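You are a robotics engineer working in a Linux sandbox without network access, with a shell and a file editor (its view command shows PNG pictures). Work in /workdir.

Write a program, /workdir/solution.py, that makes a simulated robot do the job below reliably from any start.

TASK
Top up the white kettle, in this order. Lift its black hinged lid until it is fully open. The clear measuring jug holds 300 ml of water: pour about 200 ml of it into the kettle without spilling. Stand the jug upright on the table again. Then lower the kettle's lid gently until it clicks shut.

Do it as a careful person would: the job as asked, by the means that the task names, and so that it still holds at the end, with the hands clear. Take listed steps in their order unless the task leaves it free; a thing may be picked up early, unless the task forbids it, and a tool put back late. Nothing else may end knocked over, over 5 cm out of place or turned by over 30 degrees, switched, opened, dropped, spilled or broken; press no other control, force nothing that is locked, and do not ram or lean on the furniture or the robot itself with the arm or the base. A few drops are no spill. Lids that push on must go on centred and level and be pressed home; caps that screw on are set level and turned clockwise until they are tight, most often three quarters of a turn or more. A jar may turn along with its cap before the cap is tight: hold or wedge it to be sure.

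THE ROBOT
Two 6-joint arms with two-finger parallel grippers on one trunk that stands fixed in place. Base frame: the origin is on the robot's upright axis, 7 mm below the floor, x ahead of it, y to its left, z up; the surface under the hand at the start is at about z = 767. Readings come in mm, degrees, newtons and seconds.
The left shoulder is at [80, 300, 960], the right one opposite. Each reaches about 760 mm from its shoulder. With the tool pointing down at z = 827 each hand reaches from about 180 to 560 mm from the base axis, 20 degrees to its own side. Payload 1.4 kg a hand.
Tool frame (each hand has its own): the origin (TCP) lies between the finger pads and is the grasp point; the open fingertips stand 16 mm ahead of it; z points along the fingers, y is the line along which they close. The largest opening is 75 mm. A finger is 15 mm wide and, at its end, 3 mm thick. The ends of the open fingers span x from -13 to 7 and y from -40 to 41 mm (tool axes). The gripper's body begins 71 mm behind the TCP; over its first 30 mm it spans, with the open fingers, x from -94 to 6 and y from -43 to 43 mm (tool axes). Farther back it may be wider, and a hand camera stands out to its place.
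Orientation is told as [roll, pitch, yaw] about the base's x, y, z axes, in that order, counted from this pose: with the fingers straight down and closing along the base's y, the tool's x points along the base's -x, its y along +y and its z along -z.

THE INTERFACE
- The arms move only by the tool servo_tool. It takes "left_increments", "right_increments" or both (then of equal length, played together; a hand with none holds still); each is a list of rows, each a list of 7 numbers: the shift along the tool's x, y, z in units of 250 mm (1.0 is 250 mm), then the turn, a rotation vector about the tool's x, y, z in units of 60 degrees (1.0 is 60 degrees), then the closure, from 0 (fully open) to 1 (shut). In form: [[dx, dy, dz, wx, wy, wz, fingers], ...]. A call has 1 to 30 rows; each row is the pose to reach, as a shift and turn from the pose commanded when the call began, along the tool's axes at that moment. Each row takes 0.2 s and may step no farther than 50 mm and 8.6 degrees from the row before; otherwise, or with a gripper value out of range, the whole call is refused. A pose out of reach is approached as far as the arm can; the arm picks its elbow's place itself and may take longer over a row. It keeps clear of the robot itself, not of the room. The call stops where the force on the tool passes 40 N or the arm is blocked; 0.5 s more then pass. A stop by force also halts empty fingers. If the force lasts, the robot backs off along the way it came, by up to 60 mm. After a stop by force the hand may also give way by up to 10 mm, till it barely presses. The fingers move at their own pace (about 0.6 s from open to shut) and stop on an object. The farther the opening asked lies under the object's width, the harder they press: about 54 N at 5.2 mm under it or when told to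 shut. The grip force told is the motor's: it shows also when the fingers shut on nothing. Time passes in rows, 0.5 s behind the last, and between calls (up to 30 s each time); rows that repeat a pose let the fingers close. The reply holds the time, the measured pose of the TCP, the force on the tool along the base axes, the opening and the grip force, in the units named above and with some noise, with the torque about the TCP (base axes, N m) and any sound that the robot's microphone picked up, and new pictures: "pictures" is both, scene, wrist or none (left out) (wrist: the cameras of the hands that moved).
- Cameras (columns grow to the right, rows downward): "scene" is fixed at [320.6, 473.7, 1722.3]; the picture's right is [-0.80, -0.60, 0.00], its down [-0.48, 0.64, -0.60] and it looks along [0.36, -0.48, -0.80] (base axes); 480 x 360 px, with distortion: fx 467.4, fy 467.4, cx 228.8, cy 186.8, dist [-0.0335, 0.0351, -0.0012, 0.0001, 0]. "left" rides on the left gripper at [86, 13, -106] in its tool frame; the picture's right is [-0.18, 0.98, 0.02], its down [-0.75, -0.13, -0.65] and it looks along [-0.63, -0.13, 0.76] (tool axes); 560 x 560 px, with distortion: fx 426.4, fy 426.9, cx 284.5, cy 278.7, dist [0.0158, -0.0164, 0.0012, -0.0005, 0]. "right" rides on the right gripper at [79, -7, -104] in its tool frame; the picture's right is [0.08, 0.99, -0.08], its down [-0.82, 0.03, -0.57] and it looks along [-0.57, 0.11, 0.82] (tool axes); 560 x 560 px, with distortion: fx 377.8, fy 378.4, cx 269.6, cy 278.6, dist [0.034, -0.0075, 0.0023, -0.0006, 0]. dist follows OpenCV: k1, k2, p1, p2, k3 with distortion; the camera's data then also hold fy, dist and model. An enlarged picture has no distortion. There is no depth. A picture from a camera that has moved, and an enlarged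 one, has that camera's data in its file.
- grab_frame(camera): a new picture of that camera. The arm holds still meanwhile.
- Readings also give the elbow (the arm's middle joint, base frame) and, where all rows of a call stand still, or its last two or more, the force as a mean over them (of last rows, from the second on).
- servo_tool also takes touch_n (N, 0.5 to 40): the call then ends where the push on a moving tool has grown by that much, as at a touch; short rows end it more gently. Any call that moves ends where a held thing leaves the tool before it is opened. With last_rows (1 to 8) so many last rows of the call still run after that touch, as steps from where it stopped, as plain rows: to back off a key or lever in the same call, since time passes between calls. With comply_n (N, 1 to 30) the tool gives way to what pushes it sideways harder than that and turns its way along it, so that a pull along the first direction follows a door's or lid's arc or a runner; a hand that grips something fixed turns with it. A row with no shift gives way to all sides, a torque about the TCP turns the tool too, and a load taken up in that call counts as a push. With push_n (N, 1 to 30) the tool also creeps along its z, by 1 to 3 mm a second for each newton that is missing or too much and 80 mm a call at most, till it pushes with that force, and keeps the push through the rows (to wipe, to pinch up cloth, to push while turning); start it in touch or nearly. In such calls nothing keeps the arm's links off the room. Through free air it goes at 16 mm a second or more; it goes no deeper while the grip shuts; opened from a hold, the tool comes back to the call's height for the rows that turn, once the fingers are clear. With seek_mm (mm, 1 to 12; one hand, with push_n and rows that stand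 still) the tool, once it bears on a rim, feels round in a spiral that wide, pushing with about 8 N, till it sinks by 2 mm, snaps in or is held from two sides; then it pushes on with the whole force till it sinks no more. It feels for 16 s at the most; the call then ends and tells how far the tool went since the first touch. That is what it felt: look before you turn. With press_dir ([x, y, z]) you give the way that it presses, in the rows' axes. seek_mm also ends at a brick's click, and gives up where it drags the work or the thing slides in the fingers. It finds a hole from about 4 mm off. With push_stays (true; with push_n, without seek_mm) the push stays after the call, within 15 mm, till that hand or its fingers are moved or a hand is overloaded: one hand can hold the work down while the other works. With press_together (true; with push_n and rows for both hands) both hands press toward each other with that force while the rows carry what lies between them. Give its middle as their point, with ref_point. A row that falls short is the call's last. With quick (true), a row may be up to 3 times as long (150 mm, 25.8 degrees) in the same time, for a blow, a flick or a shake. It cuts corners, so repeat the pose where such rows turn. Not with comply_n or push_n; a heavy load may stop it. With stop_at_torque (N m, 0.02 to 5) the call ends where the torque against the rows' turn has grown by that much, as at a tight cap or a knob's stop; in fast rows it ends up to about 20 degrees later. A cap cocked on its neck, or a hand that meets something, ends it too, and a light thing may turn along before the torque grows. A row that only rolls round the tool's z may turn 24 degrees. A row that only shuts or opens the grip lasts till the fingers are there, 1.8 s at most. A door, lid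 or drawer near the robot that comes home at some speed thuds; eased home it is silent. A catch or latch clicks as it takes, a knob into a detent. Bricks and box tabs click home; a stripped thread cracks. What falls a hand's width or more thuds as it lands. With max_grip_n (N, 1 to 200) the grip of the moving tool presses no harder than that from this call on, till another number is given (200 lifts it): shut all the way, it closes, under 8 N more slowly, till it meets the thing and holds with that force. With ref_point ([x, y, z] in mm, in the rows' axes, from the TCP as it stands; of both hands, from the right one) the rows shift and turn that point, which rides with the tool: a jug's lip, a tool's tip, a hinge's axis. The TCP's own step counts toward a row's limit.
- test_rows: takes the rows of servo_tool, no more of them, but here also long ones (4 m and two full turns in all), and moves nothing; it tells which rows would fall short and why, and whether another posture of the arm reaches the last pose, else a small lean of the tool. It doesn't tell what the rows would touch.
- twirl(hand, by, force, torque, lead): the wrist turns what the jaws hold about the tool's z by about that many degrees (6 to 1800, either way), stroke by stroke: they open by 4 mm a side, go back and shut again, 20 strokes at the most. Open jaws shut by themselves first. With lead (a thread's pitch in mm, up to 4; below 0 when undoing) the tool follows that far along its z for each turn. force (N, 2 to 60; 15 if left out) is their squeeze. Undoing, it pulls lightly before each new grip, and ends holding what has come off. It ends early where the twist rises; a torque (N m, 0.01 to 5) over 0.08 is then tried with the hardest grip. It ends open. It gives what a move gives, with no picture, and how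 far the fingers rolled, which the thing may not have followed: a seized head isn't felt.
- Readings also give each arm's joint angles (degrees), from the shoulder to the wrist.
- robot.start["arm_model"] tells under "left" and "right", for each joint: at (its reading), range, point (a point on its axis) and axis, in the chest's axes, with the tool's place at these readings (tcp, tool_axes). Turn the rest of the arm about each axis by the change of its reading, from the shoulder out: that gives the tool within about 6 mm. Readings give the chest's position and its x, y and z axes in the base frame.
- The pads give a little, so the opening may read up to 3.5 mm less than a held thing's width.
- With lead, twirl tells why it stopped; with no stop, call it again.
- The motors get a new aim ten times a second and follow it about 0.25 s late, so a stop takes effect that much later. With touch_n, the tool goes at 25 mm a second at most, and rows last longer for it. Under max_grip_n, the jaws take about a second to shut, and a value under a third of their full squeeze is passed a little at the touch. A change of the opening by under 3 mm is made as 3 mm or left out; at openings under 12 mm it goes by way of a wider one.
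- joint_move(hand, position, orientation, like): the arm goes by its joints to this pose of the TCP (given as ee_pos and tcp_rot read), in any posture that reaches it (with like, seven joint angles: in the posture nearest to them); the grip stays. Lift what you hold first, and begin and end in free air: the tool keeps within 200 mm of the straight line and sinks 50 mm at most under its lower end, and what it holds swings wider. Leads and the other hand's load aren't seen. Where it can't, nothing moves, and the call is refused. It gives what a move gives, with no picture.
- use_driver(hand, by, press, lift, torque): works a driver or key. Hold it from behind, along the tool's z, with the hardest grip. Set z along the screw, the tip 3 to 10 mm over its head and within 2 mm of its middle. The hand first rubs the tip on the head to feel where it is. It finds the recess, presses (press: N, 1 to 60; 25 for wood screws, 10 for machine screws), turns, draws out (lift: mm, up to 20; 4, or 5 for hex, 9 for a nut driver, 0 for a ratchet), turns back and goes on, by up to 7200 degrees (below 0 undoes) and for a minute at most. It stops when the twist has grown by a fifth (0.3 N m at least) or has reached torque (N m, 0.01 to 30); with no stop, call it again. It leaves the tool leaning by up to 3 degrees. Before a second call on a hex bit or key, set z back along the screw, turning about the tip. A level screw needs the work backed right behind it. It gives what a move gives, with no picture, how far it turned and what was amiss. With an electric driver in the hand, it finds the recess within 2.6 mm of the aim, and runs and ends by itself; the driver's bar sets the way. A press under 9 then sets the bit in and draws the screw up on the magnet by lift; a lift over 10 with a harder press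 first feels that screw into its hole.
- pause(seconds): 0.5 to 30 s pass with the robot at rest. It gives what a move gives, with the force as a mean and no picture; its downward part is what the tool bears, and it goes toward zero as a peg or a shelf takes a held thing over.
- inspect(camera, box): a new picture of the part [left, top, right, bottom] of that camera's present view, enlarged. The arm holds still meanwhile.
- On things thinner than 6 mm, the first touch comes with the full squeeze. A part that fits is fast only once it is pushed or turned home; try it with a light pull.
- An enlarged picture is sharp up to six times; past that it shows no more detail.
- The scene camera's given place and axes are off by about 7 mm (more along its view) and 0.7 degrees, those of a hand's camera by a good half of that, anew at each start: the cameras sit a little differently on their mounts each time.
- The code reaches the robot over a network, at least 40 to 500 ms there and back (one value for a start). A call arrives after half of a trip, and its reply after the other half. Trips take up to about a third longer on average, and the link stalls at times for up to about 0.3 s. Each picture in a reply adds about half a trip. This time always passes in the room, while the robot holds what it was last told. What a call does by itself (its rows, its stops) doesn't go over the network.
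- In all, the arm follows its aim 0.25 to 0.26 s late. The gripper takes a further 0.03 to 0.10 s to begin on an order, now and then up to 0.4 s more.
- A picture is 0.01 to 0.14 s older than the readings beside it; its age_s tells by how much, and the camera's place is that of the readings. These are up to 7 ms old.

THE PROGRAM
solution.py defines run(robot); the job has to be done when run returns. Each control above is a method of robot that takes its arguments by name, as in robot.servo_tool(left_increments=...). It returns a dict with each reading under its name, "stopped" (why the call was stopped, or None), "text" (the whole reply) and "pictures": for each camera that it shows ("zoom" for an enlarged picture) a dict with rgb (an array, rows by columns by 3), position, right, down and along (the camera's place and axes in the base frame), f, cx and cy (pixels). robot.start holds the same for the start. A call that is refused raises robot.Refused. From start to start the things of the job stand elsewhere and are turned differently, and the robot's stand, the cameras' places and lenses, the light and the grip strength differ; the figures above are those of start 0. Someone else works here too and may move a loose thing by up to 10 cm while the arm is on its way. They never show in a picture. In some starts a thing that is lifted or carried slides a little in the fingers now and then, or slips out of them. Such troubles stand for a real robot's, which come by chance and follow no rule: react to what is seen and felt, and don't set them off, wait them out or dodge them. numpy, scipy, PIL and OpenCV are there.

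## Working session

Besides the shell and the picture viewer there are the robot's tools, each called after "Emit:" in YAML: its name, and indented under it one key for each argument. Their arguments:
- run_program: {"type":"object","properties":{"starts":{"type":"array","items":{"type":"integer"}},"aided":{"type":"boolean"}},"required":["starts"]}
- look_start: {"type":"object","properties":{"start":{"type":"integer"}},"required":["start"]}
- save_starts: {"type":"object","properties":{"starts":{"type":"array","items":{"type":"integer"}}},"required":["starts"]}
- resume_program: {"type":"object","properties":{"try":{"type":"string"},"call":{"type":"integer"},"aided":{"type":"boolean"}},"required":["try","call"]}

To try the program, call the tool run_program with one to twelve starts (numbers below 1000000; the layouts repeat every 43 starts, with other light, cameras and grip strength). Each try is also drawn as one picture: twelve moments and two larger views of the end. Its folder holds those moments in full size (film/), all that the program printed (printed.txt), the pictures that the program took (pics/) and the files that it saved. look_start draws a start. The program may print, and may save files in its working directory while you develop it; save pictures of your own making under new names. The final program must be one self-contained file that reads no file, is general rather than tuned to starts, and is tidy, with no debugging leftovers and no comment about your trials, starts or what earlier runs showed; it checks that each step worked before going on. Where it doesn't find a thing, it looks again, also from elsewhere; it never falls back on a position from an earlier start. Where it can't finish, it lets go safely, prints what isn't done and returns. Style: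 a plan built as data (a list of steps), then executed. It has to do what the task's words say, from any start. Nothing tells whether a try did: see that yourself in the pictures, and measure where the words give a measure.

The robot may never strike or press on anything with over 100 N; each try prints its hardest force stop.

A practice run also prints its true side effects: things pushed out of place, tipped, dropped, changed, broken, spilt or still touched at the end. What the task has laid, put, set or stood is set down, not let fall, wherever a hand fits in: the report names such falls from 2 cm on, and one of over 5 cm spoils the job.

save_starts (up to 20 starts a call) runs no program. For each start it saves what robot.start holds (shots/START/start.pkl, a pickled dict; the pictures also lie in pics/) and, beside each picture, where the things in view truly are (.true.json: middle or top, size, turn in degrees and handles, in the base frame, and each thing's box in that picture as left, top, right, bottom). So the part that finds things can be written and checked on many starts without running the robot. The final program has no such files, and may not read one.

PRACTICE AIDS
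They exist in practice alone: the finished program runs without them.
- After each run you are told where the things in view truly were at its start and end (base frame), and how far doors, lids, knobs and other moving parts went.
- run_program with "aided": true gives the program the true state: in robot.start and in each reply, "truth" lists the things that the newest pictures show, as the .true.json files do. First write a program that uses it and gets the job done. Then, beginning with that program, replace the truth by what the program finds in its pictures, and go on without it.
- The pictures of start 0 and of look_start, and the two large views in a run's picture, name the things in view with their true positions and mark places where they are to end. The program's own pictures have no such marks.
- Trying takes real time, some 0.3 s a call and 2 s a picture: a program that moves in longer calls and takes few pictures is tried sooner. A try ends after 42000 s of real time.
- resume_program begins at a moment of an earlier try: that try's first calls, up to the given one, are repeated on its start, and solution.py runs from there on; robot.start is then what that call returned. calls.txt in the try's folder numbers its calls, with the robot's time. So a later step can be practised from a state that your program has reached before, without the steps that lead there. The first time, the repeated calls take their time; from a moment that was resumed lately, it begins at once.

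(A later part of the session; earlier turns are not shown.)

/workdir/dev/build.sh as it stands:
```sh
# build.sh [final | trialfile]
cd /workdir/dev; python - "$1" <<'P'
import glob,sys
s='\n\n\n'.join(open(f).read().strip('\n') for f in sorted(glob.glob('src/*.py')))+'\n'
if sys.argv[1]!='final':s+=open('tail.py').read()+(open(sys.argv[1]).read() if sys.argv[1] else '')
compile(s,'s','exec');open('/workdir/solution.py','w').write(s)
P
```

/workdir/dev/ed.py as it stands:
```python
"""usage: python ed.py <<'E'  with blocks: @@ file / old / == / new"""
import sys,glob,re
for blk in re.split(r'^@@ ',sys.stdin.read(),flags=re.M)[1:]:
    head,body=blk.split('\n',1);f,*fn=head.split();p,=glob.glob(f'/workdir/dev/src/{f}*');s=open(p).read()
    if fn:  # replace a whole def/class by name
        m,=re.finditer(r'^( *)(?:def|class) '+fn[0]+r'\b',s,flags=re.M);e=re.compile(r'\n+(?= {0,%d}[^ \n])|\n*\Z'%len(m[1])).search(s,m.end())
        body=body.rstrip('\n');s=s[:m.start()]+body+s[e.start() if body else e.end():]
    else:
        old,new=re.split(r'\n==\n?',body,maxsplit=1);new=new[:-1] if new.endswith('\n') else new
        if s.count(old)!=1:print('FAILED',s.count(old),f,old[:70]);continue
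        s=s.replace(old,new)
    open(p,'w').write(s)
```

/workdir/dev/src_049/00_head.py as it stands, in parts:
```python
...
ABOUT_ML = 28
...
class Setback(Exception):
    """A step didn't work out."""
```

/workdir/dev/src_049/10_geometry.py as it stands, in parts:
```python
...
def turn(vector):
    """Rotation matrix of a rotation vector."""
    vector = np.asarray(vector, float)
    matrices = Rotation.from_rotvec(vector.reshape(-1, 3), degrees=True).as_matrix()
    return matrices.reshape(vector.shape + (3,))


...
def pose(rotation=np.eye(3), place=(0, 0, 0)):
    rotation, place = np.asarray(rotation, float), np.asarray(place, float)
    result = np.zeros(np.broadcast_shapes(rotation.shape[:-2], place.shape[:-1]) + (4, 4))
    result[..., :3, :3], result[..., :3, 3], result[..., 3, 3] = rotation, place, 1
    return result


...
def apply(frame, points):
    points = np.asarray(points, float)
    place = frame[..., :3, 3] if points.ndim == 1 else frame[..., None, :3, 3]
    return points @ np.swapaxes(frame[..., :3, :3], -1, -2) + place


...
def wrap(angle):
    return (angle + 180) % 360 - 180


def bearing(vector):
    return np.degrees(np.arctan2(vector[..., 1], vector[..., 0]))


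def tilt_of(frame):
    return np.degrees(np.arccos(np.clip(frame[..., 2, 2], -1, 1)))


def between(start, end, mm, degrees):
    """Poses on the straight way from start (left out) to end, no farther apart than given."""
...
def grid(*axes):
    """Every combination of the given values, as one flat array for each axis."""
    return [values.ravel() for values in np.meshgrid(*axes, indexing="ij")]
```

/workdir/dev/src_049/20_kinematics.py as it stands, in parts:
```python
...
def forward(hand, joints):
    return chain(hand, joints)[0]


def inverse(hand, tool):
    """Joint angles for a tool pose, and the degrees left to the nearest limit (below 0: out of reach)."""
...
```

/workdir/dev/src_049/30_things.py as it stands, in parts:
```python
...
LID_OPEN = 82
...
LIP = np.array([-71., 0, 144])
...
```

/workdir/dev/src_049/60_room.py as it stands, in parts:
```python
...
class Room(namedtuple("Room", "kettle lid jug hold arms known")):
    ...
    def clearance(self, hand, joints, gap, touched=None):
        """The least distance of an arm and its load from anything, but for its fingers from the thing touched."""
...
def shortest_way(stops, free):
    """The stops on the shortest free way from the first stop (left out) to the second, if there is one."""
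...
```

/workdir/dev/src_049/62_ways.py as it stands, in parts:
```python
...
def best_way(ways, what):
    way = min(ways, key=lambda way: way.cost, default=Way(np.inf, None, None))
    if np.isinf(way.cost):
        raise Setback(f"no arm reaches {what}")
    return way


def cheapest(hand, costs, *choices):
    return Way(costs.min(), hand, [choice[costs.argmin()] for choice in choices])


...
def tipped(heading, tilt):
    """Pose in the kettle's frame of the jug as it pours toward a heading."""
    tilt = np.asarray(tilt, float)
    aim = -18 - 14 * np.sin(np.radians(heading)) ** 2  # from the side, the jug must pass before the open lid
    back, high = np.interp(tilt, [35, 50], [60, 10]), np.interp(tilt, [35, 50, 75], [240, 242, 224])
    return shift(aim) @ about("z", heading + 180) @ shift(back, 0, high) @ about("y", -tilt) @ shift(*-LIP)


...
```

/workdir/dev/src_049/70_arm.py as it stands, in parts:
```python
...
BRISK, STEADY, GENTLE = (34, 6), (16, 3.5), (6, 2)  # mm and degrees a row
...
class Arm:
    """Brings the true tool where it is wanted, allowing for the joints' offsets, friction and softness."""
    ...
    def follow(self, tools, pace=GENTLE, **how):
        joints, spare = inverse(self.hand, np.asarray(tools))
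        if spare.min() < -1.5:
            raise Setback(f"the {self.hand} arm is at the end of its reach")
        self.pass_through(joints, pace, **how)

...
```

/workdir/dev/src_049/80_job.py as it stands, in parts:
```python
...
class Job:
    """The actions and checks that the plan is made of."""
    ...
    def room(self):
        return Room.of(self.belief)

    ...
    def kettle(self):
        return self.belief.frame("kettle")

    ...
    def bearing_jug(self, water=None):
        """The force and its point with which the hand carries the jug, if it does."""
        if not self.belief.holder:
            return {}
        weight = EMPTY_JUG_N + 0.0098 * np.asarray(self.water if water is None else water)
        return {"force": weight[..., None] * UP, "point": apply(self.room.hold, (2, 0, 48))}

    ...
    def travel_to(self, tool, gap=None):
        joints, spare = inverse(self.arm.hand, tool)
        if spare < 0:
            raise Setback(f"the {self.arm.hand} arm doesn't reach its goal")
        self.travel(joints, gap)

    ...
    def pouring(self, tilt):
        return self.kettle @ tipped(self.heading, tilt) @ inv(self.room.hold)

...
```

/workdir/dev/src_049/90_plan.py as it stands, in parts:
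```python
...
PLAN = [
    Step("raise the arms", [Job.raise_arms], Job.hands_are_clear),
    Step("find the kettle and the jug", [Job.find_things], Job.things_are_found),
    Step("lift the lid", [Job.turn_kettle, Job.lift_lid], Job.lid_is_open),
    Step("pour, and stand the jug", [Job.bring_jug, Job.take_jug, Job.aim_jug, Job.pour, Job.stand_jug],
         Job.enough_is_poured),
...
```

```bash
cd /workdir/dev; cp -r src src_049 2>/dev/null; cat > carry_probe.txt <<'E'
import sys
_aim=Job.aim_jug;_send=Arm.send;ROWS=[]
def send(s,rows,gaps):ROWS.extend(rows);_send(s,rows,gaps)
Arm.send=send
def aim(s):
    ROWS.clear();room=s.room;_aim(s);J=np.array(ROWS)@room.hold;t=tilt_of(J);k=np.argmax(t>34.5) if t.max()>34.5 else len(t)
    lip=norm(apply(J,LIP)[:,:2]-s.kettle[:2,3],axis=1);far=lip>135;q,sp=inverse(s.arm.hand,np.array(ROWS))
    print(s.arm.hand[0],'head',s.heading,'rows',len(J),'far',far.sum(),'max tilt far %.0f'%t[far].max(initial=0),'max z far %.0f'%(J[far,2,3]-s.kettle[2,3]).max(initial=0),'spare %.0f clear %.0f'%(sp.min(),room.clearance(s.arm.hand,q,4).min()),file=sys.stderr)
aim.__name__='aim_jug'
PLAN[:]=[s._replace(actions=[aim if a is _aim else a for a in s.actions]) for s in PLAN]
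E
time (X="$(cat carry_probe.txt)" python smoke.py 0 $(seq 0 21) > s1.txt 2>&1 & X="$(cat carry_probe.txt)" python smoke.py 0 $(seq 22 42) > s2.txt 2>&1; wait); cat s1.txt s2.txt | tee before_carry.txt | cut -c1-400
```

```text
l head -80 rows 59 far 34 max tilt far 36 max z far 310 spare 7 clear 18
l head -90 rows 74 far 13 max tilt far 22 max z far 235 spare 7 clear 14
r head -50 rows 54 far 19 max tilt far 16 max z far 205 spare 23 clear 31
l head -80 rows 53 far 21 max tilt far 18 max z far 255 spare 17 clear 18
l head -80 rows 64 far 30 max tilt far 24 max z far 294 spare 12 clear 18
l head 30 rows 61 far 29 max tilt far 28 max z far 217 spare 8 clear 13
l head 80 rows 35 far 14 max tilt far 25 max z far 97 spare 15 clear 18
l head 40 rows 30 far 9 max tilt far 18 max z far 104 spare 16 clear 19
r head 80 rows 43 far 23 max tilt far 25 max z far 199 spare 16 clear 18
l head 50 rows 35 far 12 max tilt far 19 max z far 106 spare 18 clear 17
r head 40 rows 29 far 10 max tilt far 22 max z far 119 spare 28 clear 27
r head -80 rows 44 far 23 max tilt far 29 max z far 137 spare 27 clear 26
l head -80 rows 65 far 35 max tilt far 37 max z far 368 spare 19 clear 18
l head -80 rows 73 far 40 max tilt far 26 max z far 347 spare 23 clear 18
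l head -80 rows 51 far 20 max tilt far 18 max z far 232 spare 14 clear 18
r head 70 rows 39 far 15 max tilt far 21 max z far 83 spare 9 clear 13
r head 60 rows 42 far 21 max tilt far 27 max z far 131 spare 14 clear 14
l head 50 rows 44 far 17 max tilt far 21 max z far 109 spare 21 clear 31
l head 60 rows 44 far 0 max tilt far 0 max z far 0 spare 10 clear 9
r head -70 rows 57 far 30 max tilt far 22 max z far 246 spare 23 clear 29
l head -40 rows 40 far 18 max tilt far 25 max z far 124 spare 15 clear 30
l head -80 rows 57 far 28 max tilt far 30 max z far 299 spare 19 clear 18
0:r-130/65,l-130/45,l40/45 1:r-85/30,l-40/15 2:r70/15,r40/45 3:r130/30,l40/30 4:r40/30,l40/30 5:l-40/45 6:r100/30,l-85/30 7:r100/65,l-115/30,l-55/30 8:r85/30,r-85/30 9:r-130/65,l-40/45 10:r-130/15,r-40/30 11:r130/45 12:r-100/15,l40/30 13:r145/65,l40/45 14:r-130/15,l70/30 15:r-55/45 16:r-40/45 17:r55/15,l-40/30 18:r-55/15,l-85/30 19:r40/30 20:r130/30,l40/45 21:r70/70,l40/45
clean 22 picks [ 0  5 15  2]
r head 70 rows 26 far 7 max tilt far 19 max z far 106 spare 18 clear 29
r head 70 rows 61 far 28 max tilt far 22 max z far 170 spare 8 clear 13
l head 30 rows 43 far 0 max tilt far 0 max z far 0 spare 9 clear 19
r head -70 rows 62 far 39 max tilt far 36 max z far 282 spare 14 clear 29
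l head -80 rows 76 far 43 max tilt far 34 max z far 318 spare 13 clear 18
r head -50 rows 51 far 21 max tilt far 22 max z far 248 spare 25 clear 31
l head -50 rows 77 far 44 max tilt far 34 max z far 283 spare 11 clear 8
l head -80 rows 58 far 25 max tilt far 32 max z far 337 spare 16 clear 18
l head 30 rows 39 far 12 max tilt far 17 max z far 97 spare 20 clear 18
l head 60 rows 37 far 14 max tilt far 24 max z far 113 spare 9 clear 20
r head -50 rows 66 far 47 max tilt far 29 max z far 243 spare 14 clear 31
l head 60 rows 31 far 10 max tilt far 19 max z far 109 spare 19 clear 30
l head -80 rows 66 far 36 max tilt far 32 max z far 357 spare 11 clear 18
r head -50 rows 63 far 27 max tilt far 18 max z far 164 spare 17 clear 21
r head 60 rows 65 far 30 max tilt far 34 max z far 207 spare 12 clear 10
l head 50 rows 40 far 13 max tilt far 18 max z far 100 spare 19 clear 29
l head -60 rows 56 far 26 max tilt far 15 max z far 223 spare 15 clear 30
l head -80 rows 57 far 28 max tilt far 31 max z far 315 spare 15 clear 27
r head -50 rows 41 far 20 max tilt far 25 max z far 169 spare 19 clear 31
l head -80 rows 62 far 32 max tilt far 25 max z far 291 spare 16 clear 18
l head 50 rows 34 far 9 max tilt far 15 max z far 93 spare 15 clear 31
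22:r-100/15,r-130/45 23:r-130/30 24:r100/30,l-55/45 25:r130/30 26:r130/30,l55/30 27:r40/45 28:l130/45 29:r-115/45,l40/30 30:r-40/15,l-40/45 31:l-115/45 32:r55/45 33:r-115/15,l-130/45 34:l85/30 35:r85/30,r55/45 36:r-130/45 37:r-55/45,l-40/30 38:r145/65,l130/45 39:r-115/30,l130/45 40:r55/30 41:r-130/30,l70/30 42:r40/30,l-40/30
clean 21 picks [ 0  9 12]
real	3m12.619s
user	5m50.895s
sys	0m3.384s
```

```bash
cd /workdir/dev; python ed.py <<'E'
@@ 62
    back, high = np.interp(tilt, [35, 50], [60, 10]), np.interp(tilt, [35, 50, 75], [240, 242, 224])
==
    back, high = np.interp(tilt, [0, 35, 50], [88, 60, 10]), np.interp(tilt, [0, 35, 50, 75], [224, 240, 242, 224])
@@ 62 pouring_costs
def pouring_costs(room, hand, grips):
    """For each grip on the jug: the cost of its best pour, and that pour's heading. The near side is preferred."""
    headings = np.arange(-100, 101, 10)
    which, heading = grid(np.arange(len(grips)), headings)
    paths = room.kettle @ tipped(heading[:, None], [35, 50, 64, 78]) @ grips[which, None]
    strain = room._replace(lid=LID_OPEN, hold=inv(grips[which, None])).strain(hand, paths, 4)
    detour = abs(wrap(headings - bearing(-apply(inv(room.kettle), room.jug[:3, 3]))))
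    costs = strain.reshape(len(grips), -1) + (headings / 120) ** 4 + np.interp(detour, [60, 150], [0, DETOUR_COST])
    return costs.min(1), headings[costs.argmin(1)]


def tipping_ways(room, hand, heading):
    """Tool poses that begin to tip the carried jug beside the kettle, from as near upright as the arm allows."""
    tilts = np.linspace([0, 10, 20, 35], 35, 5, axis=1)
    paths = room.kettle @ tipped(heading, tilts) @ inv(room.hold)
    yield cheapest(hand, room.strain(hand, paths, 4) + tilts[:, 0] / 12, paths)
@@ 62
TWISTING_COST = 2.5
==
TWISTING_COST = 2.5
DETOUR_COST = 1.5
@@ 80
        self.travel_to(self.pouring(35))
==
        tipping, = best_way(tipping_ways(self.room, hand, self.heading), "the kettle's side").choice
        self.travel_to(tipping[0])
        self.arm.follow(tipping, STEADY, **self.bearing_jug())
@@ 60 route
    def route(self, hand, start, end, gap):
        """Joint angles to pass through on a free way, with a carried jug as near upright as can be."""
        def free(joints, roomy, lean):
            tools = forward(hand, joints)
            wanted = np.minimum((least + 0.15 * norm(tools[:, None, :3, 3] - ends[:, :3, 3], axis=-1)).min(1), roomy)
            upright = self.hold is None or tilt_of(tools @ self.hold) < max(tilt_of(ends @ self.hold).max() + 4, lean)
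            return upright & (self.clearance(hand, joints, gap) >= wanted)

        least = np.minimum(self.clearance(hand, np.array([start, end]), gap) - 3, 30)
        ends = forward(hand, np.array([start, end]))
        if self.hold is not None:
            straight, spare = inverse(hand, between(*ends @ self.hold, 15, 5) @ inv(self.hold))
            if spare.min() > 3 and free(straight, 25, 12).all():
                return straight
        random = np.random.default_rng(0)
        for count, roomy, lean in ((120, 30, 12), (250, 20, 20), (300, 10, 38)):
            aside = random.normal([-30, 0, 50, 0, 0, 0], [70, 70, 60, 8, 8, 18], (3000, 6))
            aside *= random.uniform(0.2, 2.6, (3000, 1))
            tools = forward(hand, start + random.random((3000, 1)) * (end - start))
            stops, spare = inverse(hand, pose(turn(aside[:, 3:]) @ tools[:, :3, :3], tools[:, :3, 3] + aside[:, :3]))
            stops = np.vstack([start, end, stops[(spare > 6) & free(stops, roomy, lean)][:count]])
            way = shortest_way(stops, lambda joints: free(joints, roomy, lean))
            if way is not None:
                return way
        raise Setback(f"the {hand} arm finds no free way")
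E
cat > both.sh <<'E'
cd /workdir/dev; X="$(cat carry_probe.txt; echo "$1")"; export X; OMP_NUM_THREADS=1 python smoke.py 0 $(seq 0 21) > s1.txt 2>&1 & OMP_NUM_THREADS=1 python smoke.py 0 $(seq 22 42) > s2.txt 2>&1; wait; cat s1.txt s2.txt | cut -c1-420
E
time bash both.sh
```

```text
l head -80 rows 63 far 34 max tilt far 36 max z far 310 spare 7 clear 18
l head -90 rows 74 far 21 max tilt far 25 max z far 230 spare 8 clear 14
l head 70 rows 39 far 5 max tilt far 0 max z far 57 spare 16 clear 29
l head -80 rows 57 far 21 max tilt far 18 max z far 255 spare 17 clear 18
l head -80 rows 68 far 30 max tilt far 24 max z far 294 spare 12 clear 18
l head -80 rows 70 far 26 max tilt far 27 max z far 251 spare 9 clear 18
l head 70 rows 41 far 16 max tilt far 21 max z far 101 spare 18 clear 15
l head 40 rows 34 far 9 max tilt far 18 max z far 104 spare 16 clear 19
r head 80 rows 47 far 23 max tilt far 25 max z far 199 spare 16 clear 18
l head 50 rows 39 far 12 max tilt far 19 max z far 106 spare 18 clear 17
r head 40 rows 39 far 8 max tilt far 0 max z far 69 spare 21 clear 23
r head -80 rows 64 far 32 max tilt far 8 max z far 129 spare 31 clear 27
l head -80 rows 70 far 29 max tilt far 10 max z far 241 spare 13 clear 11
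l head -80 rows 77 far 40 max tilt far 26 max z far 347 spare 23 clear 18
l head -80 rows 89 far 42 max tilt far 19 max z far 289 spare 12 clear 10
r head 70 rows 43 far 15 max tilt far 21 max z far 83 spare 9 clear 13
r head 60 rows 46 far 21 max tilt far 27 max z far 131 spare 14 clear 14
l head 50 rows 51 far 19 max tilt far 14 max z far 93 spare 16 clear 31
r head 50 rows 47 far 7 max tilt far 3 max z far 54 spare 16 clear 8
r head -70 rows 69 far 36 max tilt far 22 max z far 262 spare 14 clear 29
l head -40 rows 52 far 18 max tilt far 0 max z far 70 spare 16 clear 30
l head -80 rows 105 far 53 max tilt far 12 max z far 252 spare 18 clear 10
0:r-130/65,l-130/45,l40/45 1:r-85/30,l-40/15 2:r-70/15,l-130/45 3:r130/30,l40/30 4:r40/30,l40/30 5:r130/30,l40/30 6:r100/30,l-85/30 7:r100/65,l-115/30,l-55/30 8:r85/30,r-85/30 9:r-130/65,l-40/45 10:r-130/15,r-40/30 11:r130/45 12:r-100/15,l40/30 13:r145/65,l40/45 14:r-130/15,l70/30 15:r-55/45 16:r-40/45 17:r55/15,l-40/30 18:r-100/30,r-55/45 19:r40/30 20:r130/30,l40/45 21:r70/70,l40/45
clean 22 picks [ 0  4 16  2]
r head 70 rows 38 far 7 max tilt far 0 max z far 67 spare 18 clear 29
r head 70 rows 65 far 28 max tilt far 22 max z far 170 spare 8 clear 13
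l head 30 rows 47 far 0 max tilt far 0 max z far 0 spare 9 clear 19
r head -70 rows 75 far 26 max tilt far 8 max z far 233 spare 7 clear 29
l head -80 rows 80 far 43 max tilt far 34 max z far 318 spare 13 clear 18
r head -50 rows 63 far 22 max tilt far 7 max z far 158 spare 15 clear 30
l head -80 rows 57 far 24 max tilt far 29 max z far 303 spare 14 clear 18
l head -80 rows 66 far 19 max tilt far 13 max z far 227 spare 11 clear 9
l head 30 rows 43 far 12 max tilt far 17 max z far 97 spare 20 clear 18
l head 60 rows 47 far 12 max tilt far 9 max z far 56 spare 9 clear 18
r head -50 rows 70 far 47 max tilt far 29 max z far 243 spare 14 clear 31
l head 60 rows 44 far 11 max tilt far 0 max z far 67 spare 19 clear 30
l head 30 rows 37 far 9 max tilt far 12 max z far 88 spare 11 clear 19
r head -50 rows 67 far 27 max tilt far 18 max z far 164 spare 17 clear 21
r head 60 rows 69 far 30 max tilt far 34 max z far 207 spare 12 clear 10
l head 50 rows 49 far 14 max tilt far 6 max z far 74 spare 12 clear 31
l head 80 rows 53 far 21 max tilt far 12 max z far 109 spare 14 clear 24
l head 80 rows 43 far 12 max tilt far 0 max z far 72 spare 15 clear 27
r head -40 rows 43 far 19 max tilt far 31 max z far 188 spare 15 clear 31
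l head 40 rows 34 far 9 max tilt far 18 max z far 105 spare 18 clear 16
l head 50 rows 43 far 10 max tilt far 5 max z far 72 spare 12 clear 31
22:r-100/15,r-130/45 23:r-130/30 24:r100/30,l-55/45 25:r130/30 26:r130/30,l55/30 27:r40/45 28:r70/30,l55/30 29:r-115/45,l40/30 30:r-40/15,l-40/45 31:l-115/45 32:r55/45 33:r-115/15,l-130/45 34:l-40/45 35:r85/30,r55/45 36:r-130/45 37:r-55/45,l-40/30 38:r145/65,l-130/45 39:r-40/30,l-130/45 40:r40/30 41:r130/30,l-70/30 42:r40/30,l-40/30
clean 21 picks [ 0  8 13]
real	3m43.028s
user	6m32.435s
sys	0m3.799s
```

```bash
cd /workdir/dev; cp src_049/60_room.py src/60_room.py; python ed.py <<'E'
@@ 62 pouring_costs
def pouring_costs(room, hand, grips):
    """For each grip on the jug: the strain of its best pour, and that pour's heading."""
    headings = np.arange(-100, 101, 10)
    which, heading = grid(np.arange(len(grips)), headings)
    paths = room.kettle @ tipped(heading[:, None], [35, 50, 64, 78]) @ grips[which, None]
    costs = room._replace(lid=LID_OPEN, hold=inv(grips[which, None])).strain(hand, paths, 4) + (heading / 120) ** 4
    costs = costs.reshape(len(grips), -1)
    return costs.min(1), headings[costs.argmin(1)]
@@ 62
TWISTING_COST = 2.5
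DETOUR_COST = 1.5
==
TWISTING_COST = 2.5
@@ 90
    if job.water_at_first - job.water_before_pour > ABOUT_ML:
==
    if job.water_at_first - job.water_before_pour > SPILT_ML:
@@ 00
TABLE_ABOUT = 762
==
SPILT_ML = 15  # the least loss that the water's level shows surely
TABLE_ABOUT = 762
E
diff -r src_049 src; time bash both.sh > after_carry.txt; paste <(grep head before_carry.txt) <(grep head after_carry.txt | cut -d' ' -f4-) | cat -n | sed 's/max //g;s/far //g'; grep -v head after_carry.txt; diff <(grep ':' before_carry.txt) <(grep ':' after_carry.txt) && echo same picks
```

```text
diff -r src_049/00_head.py src/00_head.py
17a18
> SPILT_ML = 15  # the least loss that the water's level shows surely
diff -r src_049/62_ways.py src/62_ways.py
92c92
<     back, high = np.interp(tilt, [35, 50], [60, 10]), np.interp(tilt, [35, 50, 75], [240, 242, 224])
---
>     back, high = np.interp(tilt, [0, 35, 50], [88, 60, 10]), np.interp(tilt, [0, 35, 50, 75], [224, 240, 242, 224])
103a104,110
> 
> 
> def tipping_ways(room, hand, heading):
>     """Tool poses that begin to tip the carried jug beside the kettle, from as near upright as the arm allows."""
>     tilts = np.linspace([0, 10, 20, 35], 35, 5, axis=1)
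>     paths = room.kettle @ tipped(heading, tilts) @ inv(room.hold)
>     yield cheapest(hand, room.strain(hand, paths, 4) + tilts[:, 0] / 12, paths)
diff -r src_049/80_job.py src/80_job.py
336c336,338
<         self.travel_to(self.pouring(35))
---
>         tipping, = best_way(tipping_ways(self.room, hand, self.heading), "the kettle's side").choice
>         self.travel_to(tipping[0])
>         self.arm.follow(tipping, STEADY, **self.bearing_jug())
diff -r src_049/90_plan.py src/90_plan.py
49c49
<     if job.water_at_first - job.water_before_pour > ABOUT_ML:
---
>     if job.water_at_first - job.water_before_pour > SPILT_ML:
     1	l head -80 rows 59 34 tilt 36 z 310 spare 7 clear 18	rows 63 34 tilt 36 z 310 spare 7 clear 18
     2	l head -90 rows 74 13 tilt 22 z 235 spare 7 clear 14	rows 78 13 tilt 22 z 235 spare 7 clear 14
     3	r head -50 rows 54 19 tilt 16 z 205 spare 23 clear 31	rows 59 13 tilt 14 z 97 spare 12 clear 31
     4	l head -80 rows 53 21 tilt 18 z 255 spare 17 clear 18	rows 57 21 tilt 18 z 255 spare 17 clear 18
     5	l head -80 rows 64 30 tilt 24 z 294 spare 12 clear 18	rows 68 30 tilt 24 z 294 spare 12 clear 18
     6	l head 30 rows 61 29 tilt 28 z 217 spare 8 clear 13	rows 65 29 tilt 28 z 217 spare 8 clear 13
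     7	l head 80 rows 35 14 tilt 25 z 97 spare 15 clear 18	rows 39 14 tilt 25 z 97 spare 15 clear 18
     8	l head 40 rows 30 9 tilt 18 z 104 spare 16 clear 19	rows 34 9 tilt 18 z 104 spare 16 clear 19
     9	r head 80 rows 43 23 tilt 25 z 199 spare 16 clear 18	rows 47 23 tilt 25 z 199 spare 16 clear 18
    10	l head 50 rows 35 12 tilt 19 z 106 spare 18 clear 17	rows 39 12 tilt 19 z 106 spare 18 clear 17
    11	r head 40 rows 29 10 tilt 22 z 119 spare 28 clear 27	rows 39 8 tilt 0 z 69 spare 21 clear 23
    12	r head -80 rows 44 23 tilt 29 z 137 spare 27 clear 26	rows 63 27 tilt 13 z 118 spare 31 clear 27
    13	l head -80 rows 65 35 tilt 37 z 368 spare 19 clear 18	rows 75 33 tilt 21 z 319 spare 19 clear 11
    14	l head -80 rows 73 40 tilt 26 z 347 spare 23 clear 18	rows 77 40 tilt 26 z 347 spare 23 clear 18
    15	l head -80 rows 51 20 tilt 18 z 232 spare 14 clear 18	rows 81 39 tilt 27 z 342 spare 15 clear 10
    16	r head 70 rows 39 15 tilt 21 z 83 spare 9 clear 13	rows 43 15 tilt 21 z 83 spare 9 clear 13
    17	r head 60 rows 42 21 tilt 27 z 131 spare 14 clear 14	rows 46 21 tilt 27 z 131 spare 14 clear 14
    18	l head 50 rows 44 17 tilt 21 z 109 spare 21 clear 31	rows 51 19 tilt 14 z 93 spare 16 clear 31
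    19	l head 60 rows 44 0 tilt 0 z 0 spare 10 clear 9	rows 48 0 tilt 0 z 0 spare 10 clear 9
    20	r head -70 rows 57 30 tilt 22 z 246 spare 23 clear 29	rows 63 31 tilt 12 z 137 spare 14 clear 29
    21	l head -40 rows 40 18 tilt 25 z 124 spare 15 clear 30	rows 52 18 tilt 0 z 70 spare 16 clear 30
    22	l head -80 rows 57 28 tilt 30 z 299 spare 19 clear 18	rows 89 31 tilt 21 z 364 spare 11 clear 10
    23	r head 70 rows 26 7 tilt 19 z 106 spare 18 clear 29	rows 38 7 tilt 0 z 67 spare 18 clear 29
    24	r head 70 rows 61 28 tilt 22 z 170 spare 8 clear 13	rows 65 28 tilt 22 z 170 spare 8 clear 13
    25	l head 30 rows 43 0 tilt 0 z 0 spare 9 clear 19	rows 47 0 tilt 0 z 0 spare 9 clear 19
    26	r head -70 rows 62 39 tilt 36 z 282 spare 14 clear 29	rows 75 26 tilt 8 z 233 spare 7 clear 29
    27	l head -80 rows 76 43 tilt 34 z 318 spare 13 clear 18	rows 80 43 tilt 34 z 318 spare 13 clear 18
    28	r head -50 rows 51 21 tilt 22 z 248 spare 25 clear 31	rows 62 21 tilt 15 z 161 spare 15 clear 31
    29	l head -50 rows 77 44 tilt 34 z 283 spare 11 clear 8	rows 81 44 tilt 34 z 283 spare 11 clear 8
    30	l head -80 rows 58 25 tilt 32 z 337 spare 16 clear 18	rows 70 24 tilt 19 z 271 spare 10 clear 9
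    31	l head 30 rows 39 12 tilt 17 z 97 spare 20 clear 18	rows 43 12 tilt 17 z 97 spare 20 clear 18
    32	l head 60 rows 37 14 tilt 24 z 113 spare 9 clear 20	rows 47 12 tilt 9 z 56 spare 9 clear 18
    33	r head -50 rows 66 47 tilt 29 z 243 spare 14 clear 31	rows 70 47 tilt 29 z 243 spare 14 clear 31
    34	l head 60 rows 31 10 tilt 19 z 109 spare 19 clear 30	rows 44 11 tilt 0 z 67 spare 19 clear 30
    35	l head -80 rows 66 36 tilt 32 z 357 spare 11 clear 18	rows 70 36 tilt 32 z 357 spare 11 clear 18
    36	r head -50 rows 63 27 tilt 18 z 164 spare 17 clear 21	rows 67 27 tilt 18 z 164 spare 17 clear 21
    37	r head 60 rows 65 30 tilt 34 z 207 spare 12 clear 10	rows 69 30 tilt 34 z 207 spare 12 clear 10
    38	l head 50 rows 40 13 tilt 18 z 100 spare 19 clear 29	rows 49 14 tilt 6 z 74 spare 12 clear 31
    39	l head -60 rows 56 26 tilt 15 z 223 spare 15 clear 30	rows 98 51 tilt 18 z 322 spare 15 clear 29
    40	l head -80 rows 57 28 tilt 31 z 315 spare 15 clear 27	rows 67 32 tilt 21 z 135 spare 8 clear 21
    41	r head -50 rows 41 20 tilt 25 z 169 spare 19 clear 31	rows 45 20 tilt 25 z 169 spare 19 clear 31
    42	l head -80 rows 62 32 tilt 25 z 291 spare 16 clear 18	rows 66 32 tilt 25 z 291 spare 16 clear 18
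    43	l head 50 rows 34 9 tilt 15 z 93 spare 15 clear 31	rows 43 10 tilt 5 z 72 spare 12 clear 31
0:r-130/65,l-130/45,l40/45 1:r-85/30,l-40/15 2:r70/15,r40/45 3:r130/30,l40/30 4:r40/30,l40/30 5:l-40/45 6:r100/30,l-85/30 7:r100/65,l-115/30,l-55/30 8:r85/30,r-85/30 9:r-130/65,l-40/45 10:r-130/15,r-40/30 11:r130/45 12:r-100/15,l40/30 13:r145/65,l40/45 14:r-130/15,l70/30 15:r-55/45 16:r-40/45 17:r55/15,l-40/30 18:r-55/15,l-85/30 19:r40/30 20:r130/30,l40/45 21:r70/70,l40/45
clean 22 picks [ 0  5 15  2]
22:r-100/15,r-130/45 23:r-130/30 24:r100/30,l-55/45 25:r130/30 26:r130/30,l55/30 27:r40/45 28:l130/45 29:r-115/45,l40/30 30:r-40/15,l-40/45 31:l-115/45 32:r55/45 33:r-115/15,l-130/45 34:l85/30 35:r85/30,r55/45 36:r-130/45 37:r-55/45,l-40/30 38:r145/65,l130/45 39:r-115/30,l130/45 40:r55/30 41:r-130/30,l70/30 42:r40/30,l-40/30
clean 21 picks [ 0  9 12]
same picks
real	3m22.335s
user	6m7.435s
sys	0m3.694s
```

```bash
cd /workdir/dev; python ed.py <<'E'
@@ 62
room.strain(hand, paths, 4) + tilts[:, 0] / 12, paths)
==
room.strain(hand, paths, 4) + tilts[:, 0] / 30, paths)
E
bash both.sh > after_carry.txt; paste <(grep head before_carry.txt) <(grep head after_carry.txt | cut -d' ' -f4-) | sed 's/max //g;s/far //g' | awk '$8!=$19 || $10!=$21 {print NR-1, $0}'; grep clean after_carry.txt; diff <(grep ':' before_carry.txt) <(grep ':' after_carry.txt) && echo same picks
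```

```text
2 r head -50 rows 54 19 tilt 16 z 205 spare 23 clear 31	rows 59 13 tilt 14 z 97 spare 12 clear 31
10 r head 40 rows 29 10 tilt 22 z 119 spare 28 clear 27	rows 39 8 tilt 0 z 69 spare 21 clear 23
11 r head -80 rows 44 23 tilt 29 z 137 spare 27 clear 26	rows 63 27 tilt 13 z 118 spare 31 clear 27
17 l head 50 rows 44 17 tilt 21 z 109 spare 21 clear 31	rows 51 19 tilt 14 z 93 spare 16 clear 31
19 r head -70 rows 57 30 tilt 22 z 246 spare 23 clear 29	rows 63 31 tilt 12 z 137 spare 14 clear 29
20 l head -40 rows 40 18 tilt 25 z 124 spare 15 clear 30	rows 52 18 tilt 0 z 70 spare 16 clear 30
22 r head 70 rows 26 7 tilt 19 z 106 spare 18 clear 29	rows 38 7 tilt 0 z 67 spare 18 clear 29
25 r head -70 rows 62 39 tilt 36 z 282 spare 14 clear 29	rows 75 26 tilt 8 z 233 spare 7 clear 29
27 r head -50 rows 51 21 tilt 22 z 248 spare 25 clear 31	rows 62 21 tilt 15 z 161 spare 15 clear 31
31 l head 60 rows 37 14 tilt 24 z 113 spare 9 clear 20	rows 47 12 tilt 9 z 56 spare 9 clear 18
33 l head 60 rows 31 10 tilt 19 z 109 spare 19 clear 30	rows 44 11 tilt 0 z 67 spare 19 clear 30
37 l head 50 rows 40 13 tilt 18 z 100 spare 19 clear 29	rows 47 14 tilt 11 z 85 spare 19 clear 31
38 l head -60 rows 56 26 tilt 15 z 223 spare 15 clear 30	rows 98 51 tilt 18 z 322 spare 15 clear 29
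39 l head -80 rows 57 28 tilt 31 z 315 spare 15 clear 27	rows 67 32 tilt 21 z 135 spare 8 clear 21
42 l head 50 rows 34 9 tilt 15 z 93 spare 15 clear 31	rows 41 9 tilt 9 z 78 spare 15 clear 31
clean 22 picks [ 0  5 15  2]
clean 21 picks [ 0  9 12]
same picks
```

```bash
cd /workdir/dev; bash build.sh; awk 'length>120' src/*.py | wc -l
```

```text
0
```

Emit:
run_program:
  starts: [10,25,27,31,38,39]
  aided: true

```text
start 10: the program ran to its end; ended at 419 s after 237 calls; force stops 0; side effects: none; picture: runs/050_start10/film.png
truly, at the start (base frame, mm): kettle lid middle [456.0, 14.0, 955.0], turned to -0.0 degrees (shut 0.0, open 82.0); measuring jug middle [537.0, -266.0, 829.0], turned 59.0 degrees; kettle middle [454.0, 42.0, 855.0], turned 95.0 degrees; kettle switch middle [548.0, 75.0, 779.0], turned to -0.0 degrees (shut 0.0, open 14.0); microfibre cloth middle [555.0, -550.0, 760.0], its own corners [[409.0, -364.0, 760.0], [372.0, -685.0, 762.0], [692.0, -729.0, 760.0], [729.0, -407.0, 760.0]], 100% lying open; kettle base middle [712.0, 191.0, 768.0], turned -45.0 degrees; spray bottle middle [737.0, -153.0, 886.0], turned -73.0 degrees
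truly, at the end (base frame, mm): kettle lid middle [452.0, 66.0, 1013.0], turned to 82.0 degrees (shut 0.0, open 82.0); measuring jug middle [536.0, -289.0, 829.0], turned -20.0 degrees; kettle middle [454.0, 44.0, 855.0], turned 95.0 degrees
truly, parts that move: kettle lid turns from 0 (shut) to 82 (open) degrees: -0 at the start, -0 to 82 on the way, 82 at the end; kettle switch turns from 0 (shut) to 14 (open) degrees: -0 at the start, -0 to -0 on the way, 0 at the end; spray bottle trigger turns from 0 (shut) to 20 (open) degrees: -0 at the start, -0 to -0 on the way, -0 at the end
pour, and stand the jug: all the input arrays must have same number of dimensions, but the array at index 0 has 2 dimension(s) and the array at index 1 has 1 dimension(s)
pour, and stand the jug: all the input arrays must have same number of dimensions, but the array at index 0 has 2 dimension(s) and the array at index 1 has 1 dimension(s)
pour, and stand the jug: all the input arrays must have same number of dimensions, but the array at index 0 has 2 dimension(s) and the array at index 1 has 1 dimension(s)
pour, and stand the jug: all the input arrays must have same number of dimensions, but the array at index 0 has 2 dimension(s) and the array at index 1 has 1 dimension(s)
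pour, and stand the jug: all the input arrays must have same number of dimensions, but the array at index 0 has 2 dimension(s) and the array at index 1 has 1 dimension(s)
pour, and stand the jug: all the input arrays must have same number of dimensions, but the array at index 0 has 2 dimension(s) and the array at index 1 has 1 dimension(s)
Not done: pour, and stand the jug; lower the lid; click the lid shut; leave the kettle turned as it was; take the hands clear

start 25: the program ran to its end; ended at 396 s after 221 calls; force stops 0; side effects: none; picture: runs/050_start25/film.png
truly, at the start (base frame, mm): kettle lid middle [451.0, 45.0, 959.0], turned to -0.0 degrees (shut 0.0, open 82.0); measuring jug middle [616.0, -165.0, 833.0], turned 94.0 degrees; kettle middle [478.0, 53.0, 859.0], turned 17.0 degrees; tea table top top [745.0, -564.0, 761.0], turned -1.0 degrees; kettle switch middle [529.0, -32.0, 783.0], turned to -0.0 degrees (shut 0.0, open 14.0); kettle base middle [702.0, 224.0, 772.0], turned -107.0 degrees; microfibre cloth middle [646.0, -522.0, 764.0], its own corners [[486.0, -349.0, 764.0], [475.0, -672.0, 766.0], [798.0, -689.0, 764.0], [808.0, -365.0, 764.0]], 100% lying open; spray bottle middle [814.0, -198.0, 894.0], turned -109.0 degrees
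truly, at the end (base frame, mm): kettle lid middle [499.0, 60.0, 1017.0], turned to 82.0 degrees (shut 0.0, open 82.0); measuring jug middle [648.0, -160.0, 833.0], turned 98.0 degrees; kettle middle [479.0, 53.0, 859.0], turned 18.0 degrees; tea table top top [745.0, -564.0, 761.0], turned -1.0 degrees
truly, parts that move: kettle lid turns from 0 (shut) to 82 (open) degrees: -0 at the start, -0 to 82 on the way, 82 at the end; kettle switch turns from 0 (shut) to 14 (open) degrees: -0 at the start, -0 to -0 on the way, 0 at the end; spray bottle trigger turns from 0 (shut) to 20 (open) degrees: -0 at the start, -0 to -0 on the way, -0 at the end
pour, and stand the jug: all the input arrays must have same number of dimensions, but the array at index 0 has 2 dimension(s) and the array at index 1 has 1 dimension(s)
pour, and stand the jug: all the input arrays must have same number of dimensions, but the array at index 0 has 2 dimension(s) and the array at index 1 has 1 dimension(s)
pour, and stand the jug: all the input arrays must have same number of dimensions, but the array at index 0 has 2 dimension(s) and the array at index 1 has 1 dimension(s)
pour, and stand the jug: all the input arrays must have same number of dimensions, but the array at index 0 has 2 dimension(s) and the array at index 1 has 1 dimension(s)
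pour, and stand the jug: all the input arrays must have same number of dimensions, but the array at index 0 has 2 dimension(s) and the array at index 1 has 1 dimension(s)
pour, and stand the jug: all the input arrays must have same number of dimensions, but the array at index 0 has 2 dimension(s) and the array at index 1 has 1 dimension(s)
Not done: pour, and stand the jug; lower the lid; click the lid shut; leave the kettle turned as it was; take the hands clear

start 27: the program ran to its end; ended at 354 s after 211 calls; force stops 0; side effects: none; picture: runs/050_start27/film.png
truly, at the start (base frame, mm): kettle lid middle [542.0, 67.0, 965.0], turned to -0.0 degrees (shut 0.0, open 82.0); measuring jug middle [568.0, -162.0, 839.0], turned 124.0 degrees; kettle middle [570.0, 66.0, 865.0], turned -3.0 degrees; tea table top top [669.0, -572.0, 767.0], turned -7.0 degrees; microfibre cloth middle [575.0, -521.0, 770.0], its own corners [[432.0, -333.0, 770.0], [391.0, -654.0, 772.0], [710.0, -702.0, 770.0], [751.0, -381.0, 770.0]], 100% lying open; kettle switch middle [590.0, -32.0, 789.0], turned to -0.0 degrees (shut 0.0, open 14.0)
truly, at the end (base frame, mm): kettle lid middle [597.0, 64.0, 1023.0], turned to 82.0 degrees (shut 0.0, open 82.0); measuring jug middle [598.0, -162.0, 839.0], turned 129.0 degrees; kettle middle [575.0, 64.0, 865.0], turned -2.0 degrees; tea table top top [669.0, -572.0, 767.0], turned -7.0 degrees
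truly, parts that move: kettle lid turns from 0 (shut) to 82 (open) degrees: -0 at the start, -0 to 82 on the way, 82 at the end; kettle switch turns from 0 (shut) to 14 (open) degrees: -0 at the start, -0 to -0 on the way, 0 at the end; spray bottle trigger turns from 0 (shut) to 20 (open) degrees: -0 at the start, -0 to -0 on the way, -0 at the end
pour, and stand the jug: all the input arrays must have same number of dimensions, but the array at index 0 has 2 dimension(s) and the array at index 1 has 1 dimension(s)
pour, and stand the jug: all the input arrays must have same number of dimensions, but the array at index 0 has 2 dimension(s) and the array at index 1 has 1 dimension(s)
pour, and stand the jug: all the input arrays must have same number of dimensions, but the array at index 0 has 2 dimension(s) and the array at index 1 has 1 dimension(s)
pour, and stand the jug: all the input arrays must have same number of dimensions, but the array at index 0 has 2 dimension(s) and the array at index 1 has 1 dimension(s)
pour, and stand the jug: all the input arrays must have same number of dimensions, but the array at index 0 has 2 dimension(s) and the array at index 1 has 1 dimension(s)
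pour, and stand the jug: all the input arrays must have same number of dimensions, but the array at index 0 has 2 dimension(s) and the array at index 1 has 1 dimension(s)
Not done: pour, and stand the jug; lower the lid; click the lid shut; leave the kettle turned as it was; take the hands clear

start 31: the program ran to its end; ended at 463 s after 254 calls; force stops 0; side effects: none; picture: runs/050_start31/film.png
truly, at the start (base frame, mm): kettle lid middle [565.0, 164.0, 968.0], turned to -0.0 degrees (shut 0.0, open 82.0); measuring jug middle [603.0, -32.0, 841.0], turned -168.0 degrees; kettle middle [593.0, 167.0, 867.0], turned 7.0 degrees; tea table top top [714.0, -462.0, 769.0], turned 3.0 degrees; microfibre cloth middle [612.0, -429.0, 772.0], its own corners [[438.0, -269.0, 773.0], [455.0, -592.0, 774.0], [777.0, -582.0, 772.0], [761.0, -259.0, 772.0]], 100% lying open
truly, at the end (base frame, mm): kettle lid middle [617.0, 170.0, 1025.0], turned to 82.0 degrees (shut 0.0, open 82.0); measuring jug middle [591.0, -61.0, 841.0], turned -141.0 degrees; kettle middle [595.0, 167.0, 867.0], turned 8.0 degrees; tea table top top [714.0, -462.0, 769.0], turned 3.0 degrees
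truly, parts that move: kettle lid turns from 0 (shut) to 82 (open) degrees: -0 at the start, -0 to 82 on the way, 82 at the end; kettle switch turns from 0 (shut) to 14 (open) degrees: -0 at the start, -0 to -0 on the way, 0 at the end; spray bottle trigger turns from 0 (shut) to 20 (open) degrees: -0 at the start, -0 to -0 on the way, -0 at the end
pour, and stand the jug: all the input arrays must have same number of dimensions, but the array at index 0 has 2 dimension(s) and the array at index 1 has 1 dimension(s)
pour, and stand the jug: all the input arrays must have same number of dimensions, but the array at index 0 has 2 dimension(s) and the array at index 1 has 1 dimension(s)
pour, and stand the jug: all the input arrays must have same number of dimensions, but the array at index 0 has 2 dimension(s) and the array at index 1 has 1 dimension(s)
pour, and stand the jug: all the input arrays must have same number of dimensions, but the array at index 0 has 2 dimension(s) and the array at index 1 has 1 dimension(s)
pour, and stand the jug: all the input arrays must have same number of dimensions, but the array at index 0 has 2 dimension(s) and the array at index 1 has 1 dimension(s)
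pour, and stand the jug: all the input arrays must have same number of dimensions, but the array at index 0 has 2 dimension(s) and the array at index 1 has 1 dimension(s)
Not done: pour, and stand the jug; lower the lid; click the lid shut; leave the kettle turned as it was; take the hands clear

start 38: the program ran to its end; ended at 607 s after 282 calls; force stops 0; side effects: none; picture: runs/050_start38/film.png
truly, at the start (base frame, mm): kettle lid middle [467.0, 240.0, 964.0], turned to -0.0 degrees (shut 0.0, open 82.0); measuring jug middle [743.0, -111.0, 838.0], turned 102.0 degrees; kettle middle [493.0, 231.0, 863.0], turned -18.0 degrees; microfibre cloth middle [609.0, -485.0, 768.0], its own corners [[446.0, -314.0, 769.0], [440.0, -637.0, 770.0], [763.0, -649.0, 768.0], [769.0, -326.0, 768.0]], 100% lying open; kettle switch middle [486.0, 132.0, 787.0], turned to -0.0 degrees (shut 0.0, open 14.0)
truly, at the end (base frame, mm): kettle lid middle [520.0, 222.0, 1021.0], turned to 82.0 degrees (shut 0.0, open 82.0); measuring jug middle [596.0, 13.0, 838.0], turned 96.0 degrees; kettle middle [499.0, 229.0, 863.0], turned -18.0 degrees; tea table top top [708.0, -525.0, 765.0], turned -1.0 degrees
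truly, parts that move: kettle lid turns from 0 (shut) to 82 (open) degrees: -0 at the start, -0 to 82 on the way, 82 at the end; kettle switch turns from 0 (shut) to 14 (open) degrees: -0 at the start, -0 to -0 on the way, 0 at the end; spray bottle trigger turns from 0 (shut) to 20 (open) degrees: -0 at the start, -0 to -0 on the way, -0 at the end
pour, and stand the jug: all the input arrays must have same number of dimensions, but the array at index 0 has 2 dimension(s) and the array at index 1 has 1 dimension(s)
pour, and stand the jug: all the input arrays must have same number of dimensions, but the array at index 0 has 2 dimension(s) and the array at index 1 has 1 dimension(s)
pour, and stand the jug: all the input arrays must have same number of dimensions, but the array at index 0 has 2 dimension(s) and the array at index 1 has 1 dimension(s)
pour, and stand the jug: all the input arrays must have same number of dimensions, but the array at index 0 has 2 dimension(s) and the array at index 1 has 1 dimension(s)
pour, and stand the jug: all the input arrays must have same number of dimensions, but the array at index 0 has 2 dimension(s) and the array at index 1 has 1 dimension(s)
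pour, and stand the jug: all the input arrays must have same number of dimensions, but the array at index 0 has 2 dimension(s) and the array at index 1 has 1 dimension(s)
Not done: pour, and stand the jug; lower the lid; click the lid shut; leave the kettle turned as it was; take the hands clear

start 39: the program ran to its end; ended at 592 s after 277 calls; force stops 0; side effects: none; picture: runs/050_start39/film.png
truly, at the start (base frame, mm): kettle lid middle [665.0, 266.0, 952.0], turned to -0.0 degrees (shut 0.0, open 82.0); measuring jug middle [617.0, -173.0, 826.0], turned -30.0 degrees; kettle middle [693.0, 264.0, 851.0], turned -3.0 degrees; tea table top top [748.0, -529.0, 753.0], turned -2.0 degrees; microfibre cloth middle [650.0, -487.0, 756.0], its own corners [[489.0, -313.0, 757.0], [478.0, -637.0, 758.0], [801.0, -654.0, 756.0], [812.0, -331.0, 756.0]], 100% lying open; kettle switch middle [711.0, 166.0, 775.0], turned to -0.0 degrees (shut 0.0, open 14.0)
truly, at the end (base frame, mm): kettle lid middle [721.0, 263.0, 1010.0], turned to 82.0 degrees (shut 0.0, open 82.0); measuring jug middle [473.0, -50.0, 826.0], turned 155.0 degrees; kettle middle [699.0, 264.0, 851.0], turned -3.0 degrees; tea table top top [748.0, -529.0, 753.0], turned -2.0 degrees
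truly, parts that move: kettle lid turns from 0 (shut) to 82 (open) degrees: -0 at the start, -0 to 82 on the way, 82 at the end; kettle switch turns from 0 (shut) to 14 (open) degrees: -0 at the start, -0 to -0 on the way, 0 at the end; spray bottle trigger turns from 0 (shut) to 20 (open) degrees: -0 at the start, -0 to -0 on the way, -0 at the end
pour, and stand the jug: no arm reaches the kettle's mouth
pour, and stand the jug: all the input arrays must have same number of dimensions, but the array at index 0 has 2 dimension(s) and the array at index 1 has 1 dimension(s)
pour, and stand the jug: all the input arrays must have same number of dimensions, but the array at index 0 has 2 dimension(s) and the array at index 1 has 1 dimension(s)
pour, and stand the jug: all the input arrays must have same number of dimensions, but the array at index 0 has 2 dimension(s) and the array at index 1 has 1 dimension(s)
pour, and stand the jug: all the input arrays must have same number of dimensions, but the array at index 0 has 2 dimension(s) and the array at index 1 has 1 dimension(s)
pour, and stand the jug: all the input arrays must have same number of dimensions, but the array at index 0 has 2 dimension(s) and the array at index 1 has 1 dimension(s)
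Not done: pour, and stand the jug; lower the lid; click the lid shut; leave the kettle turned as it was; take the hands clear
```

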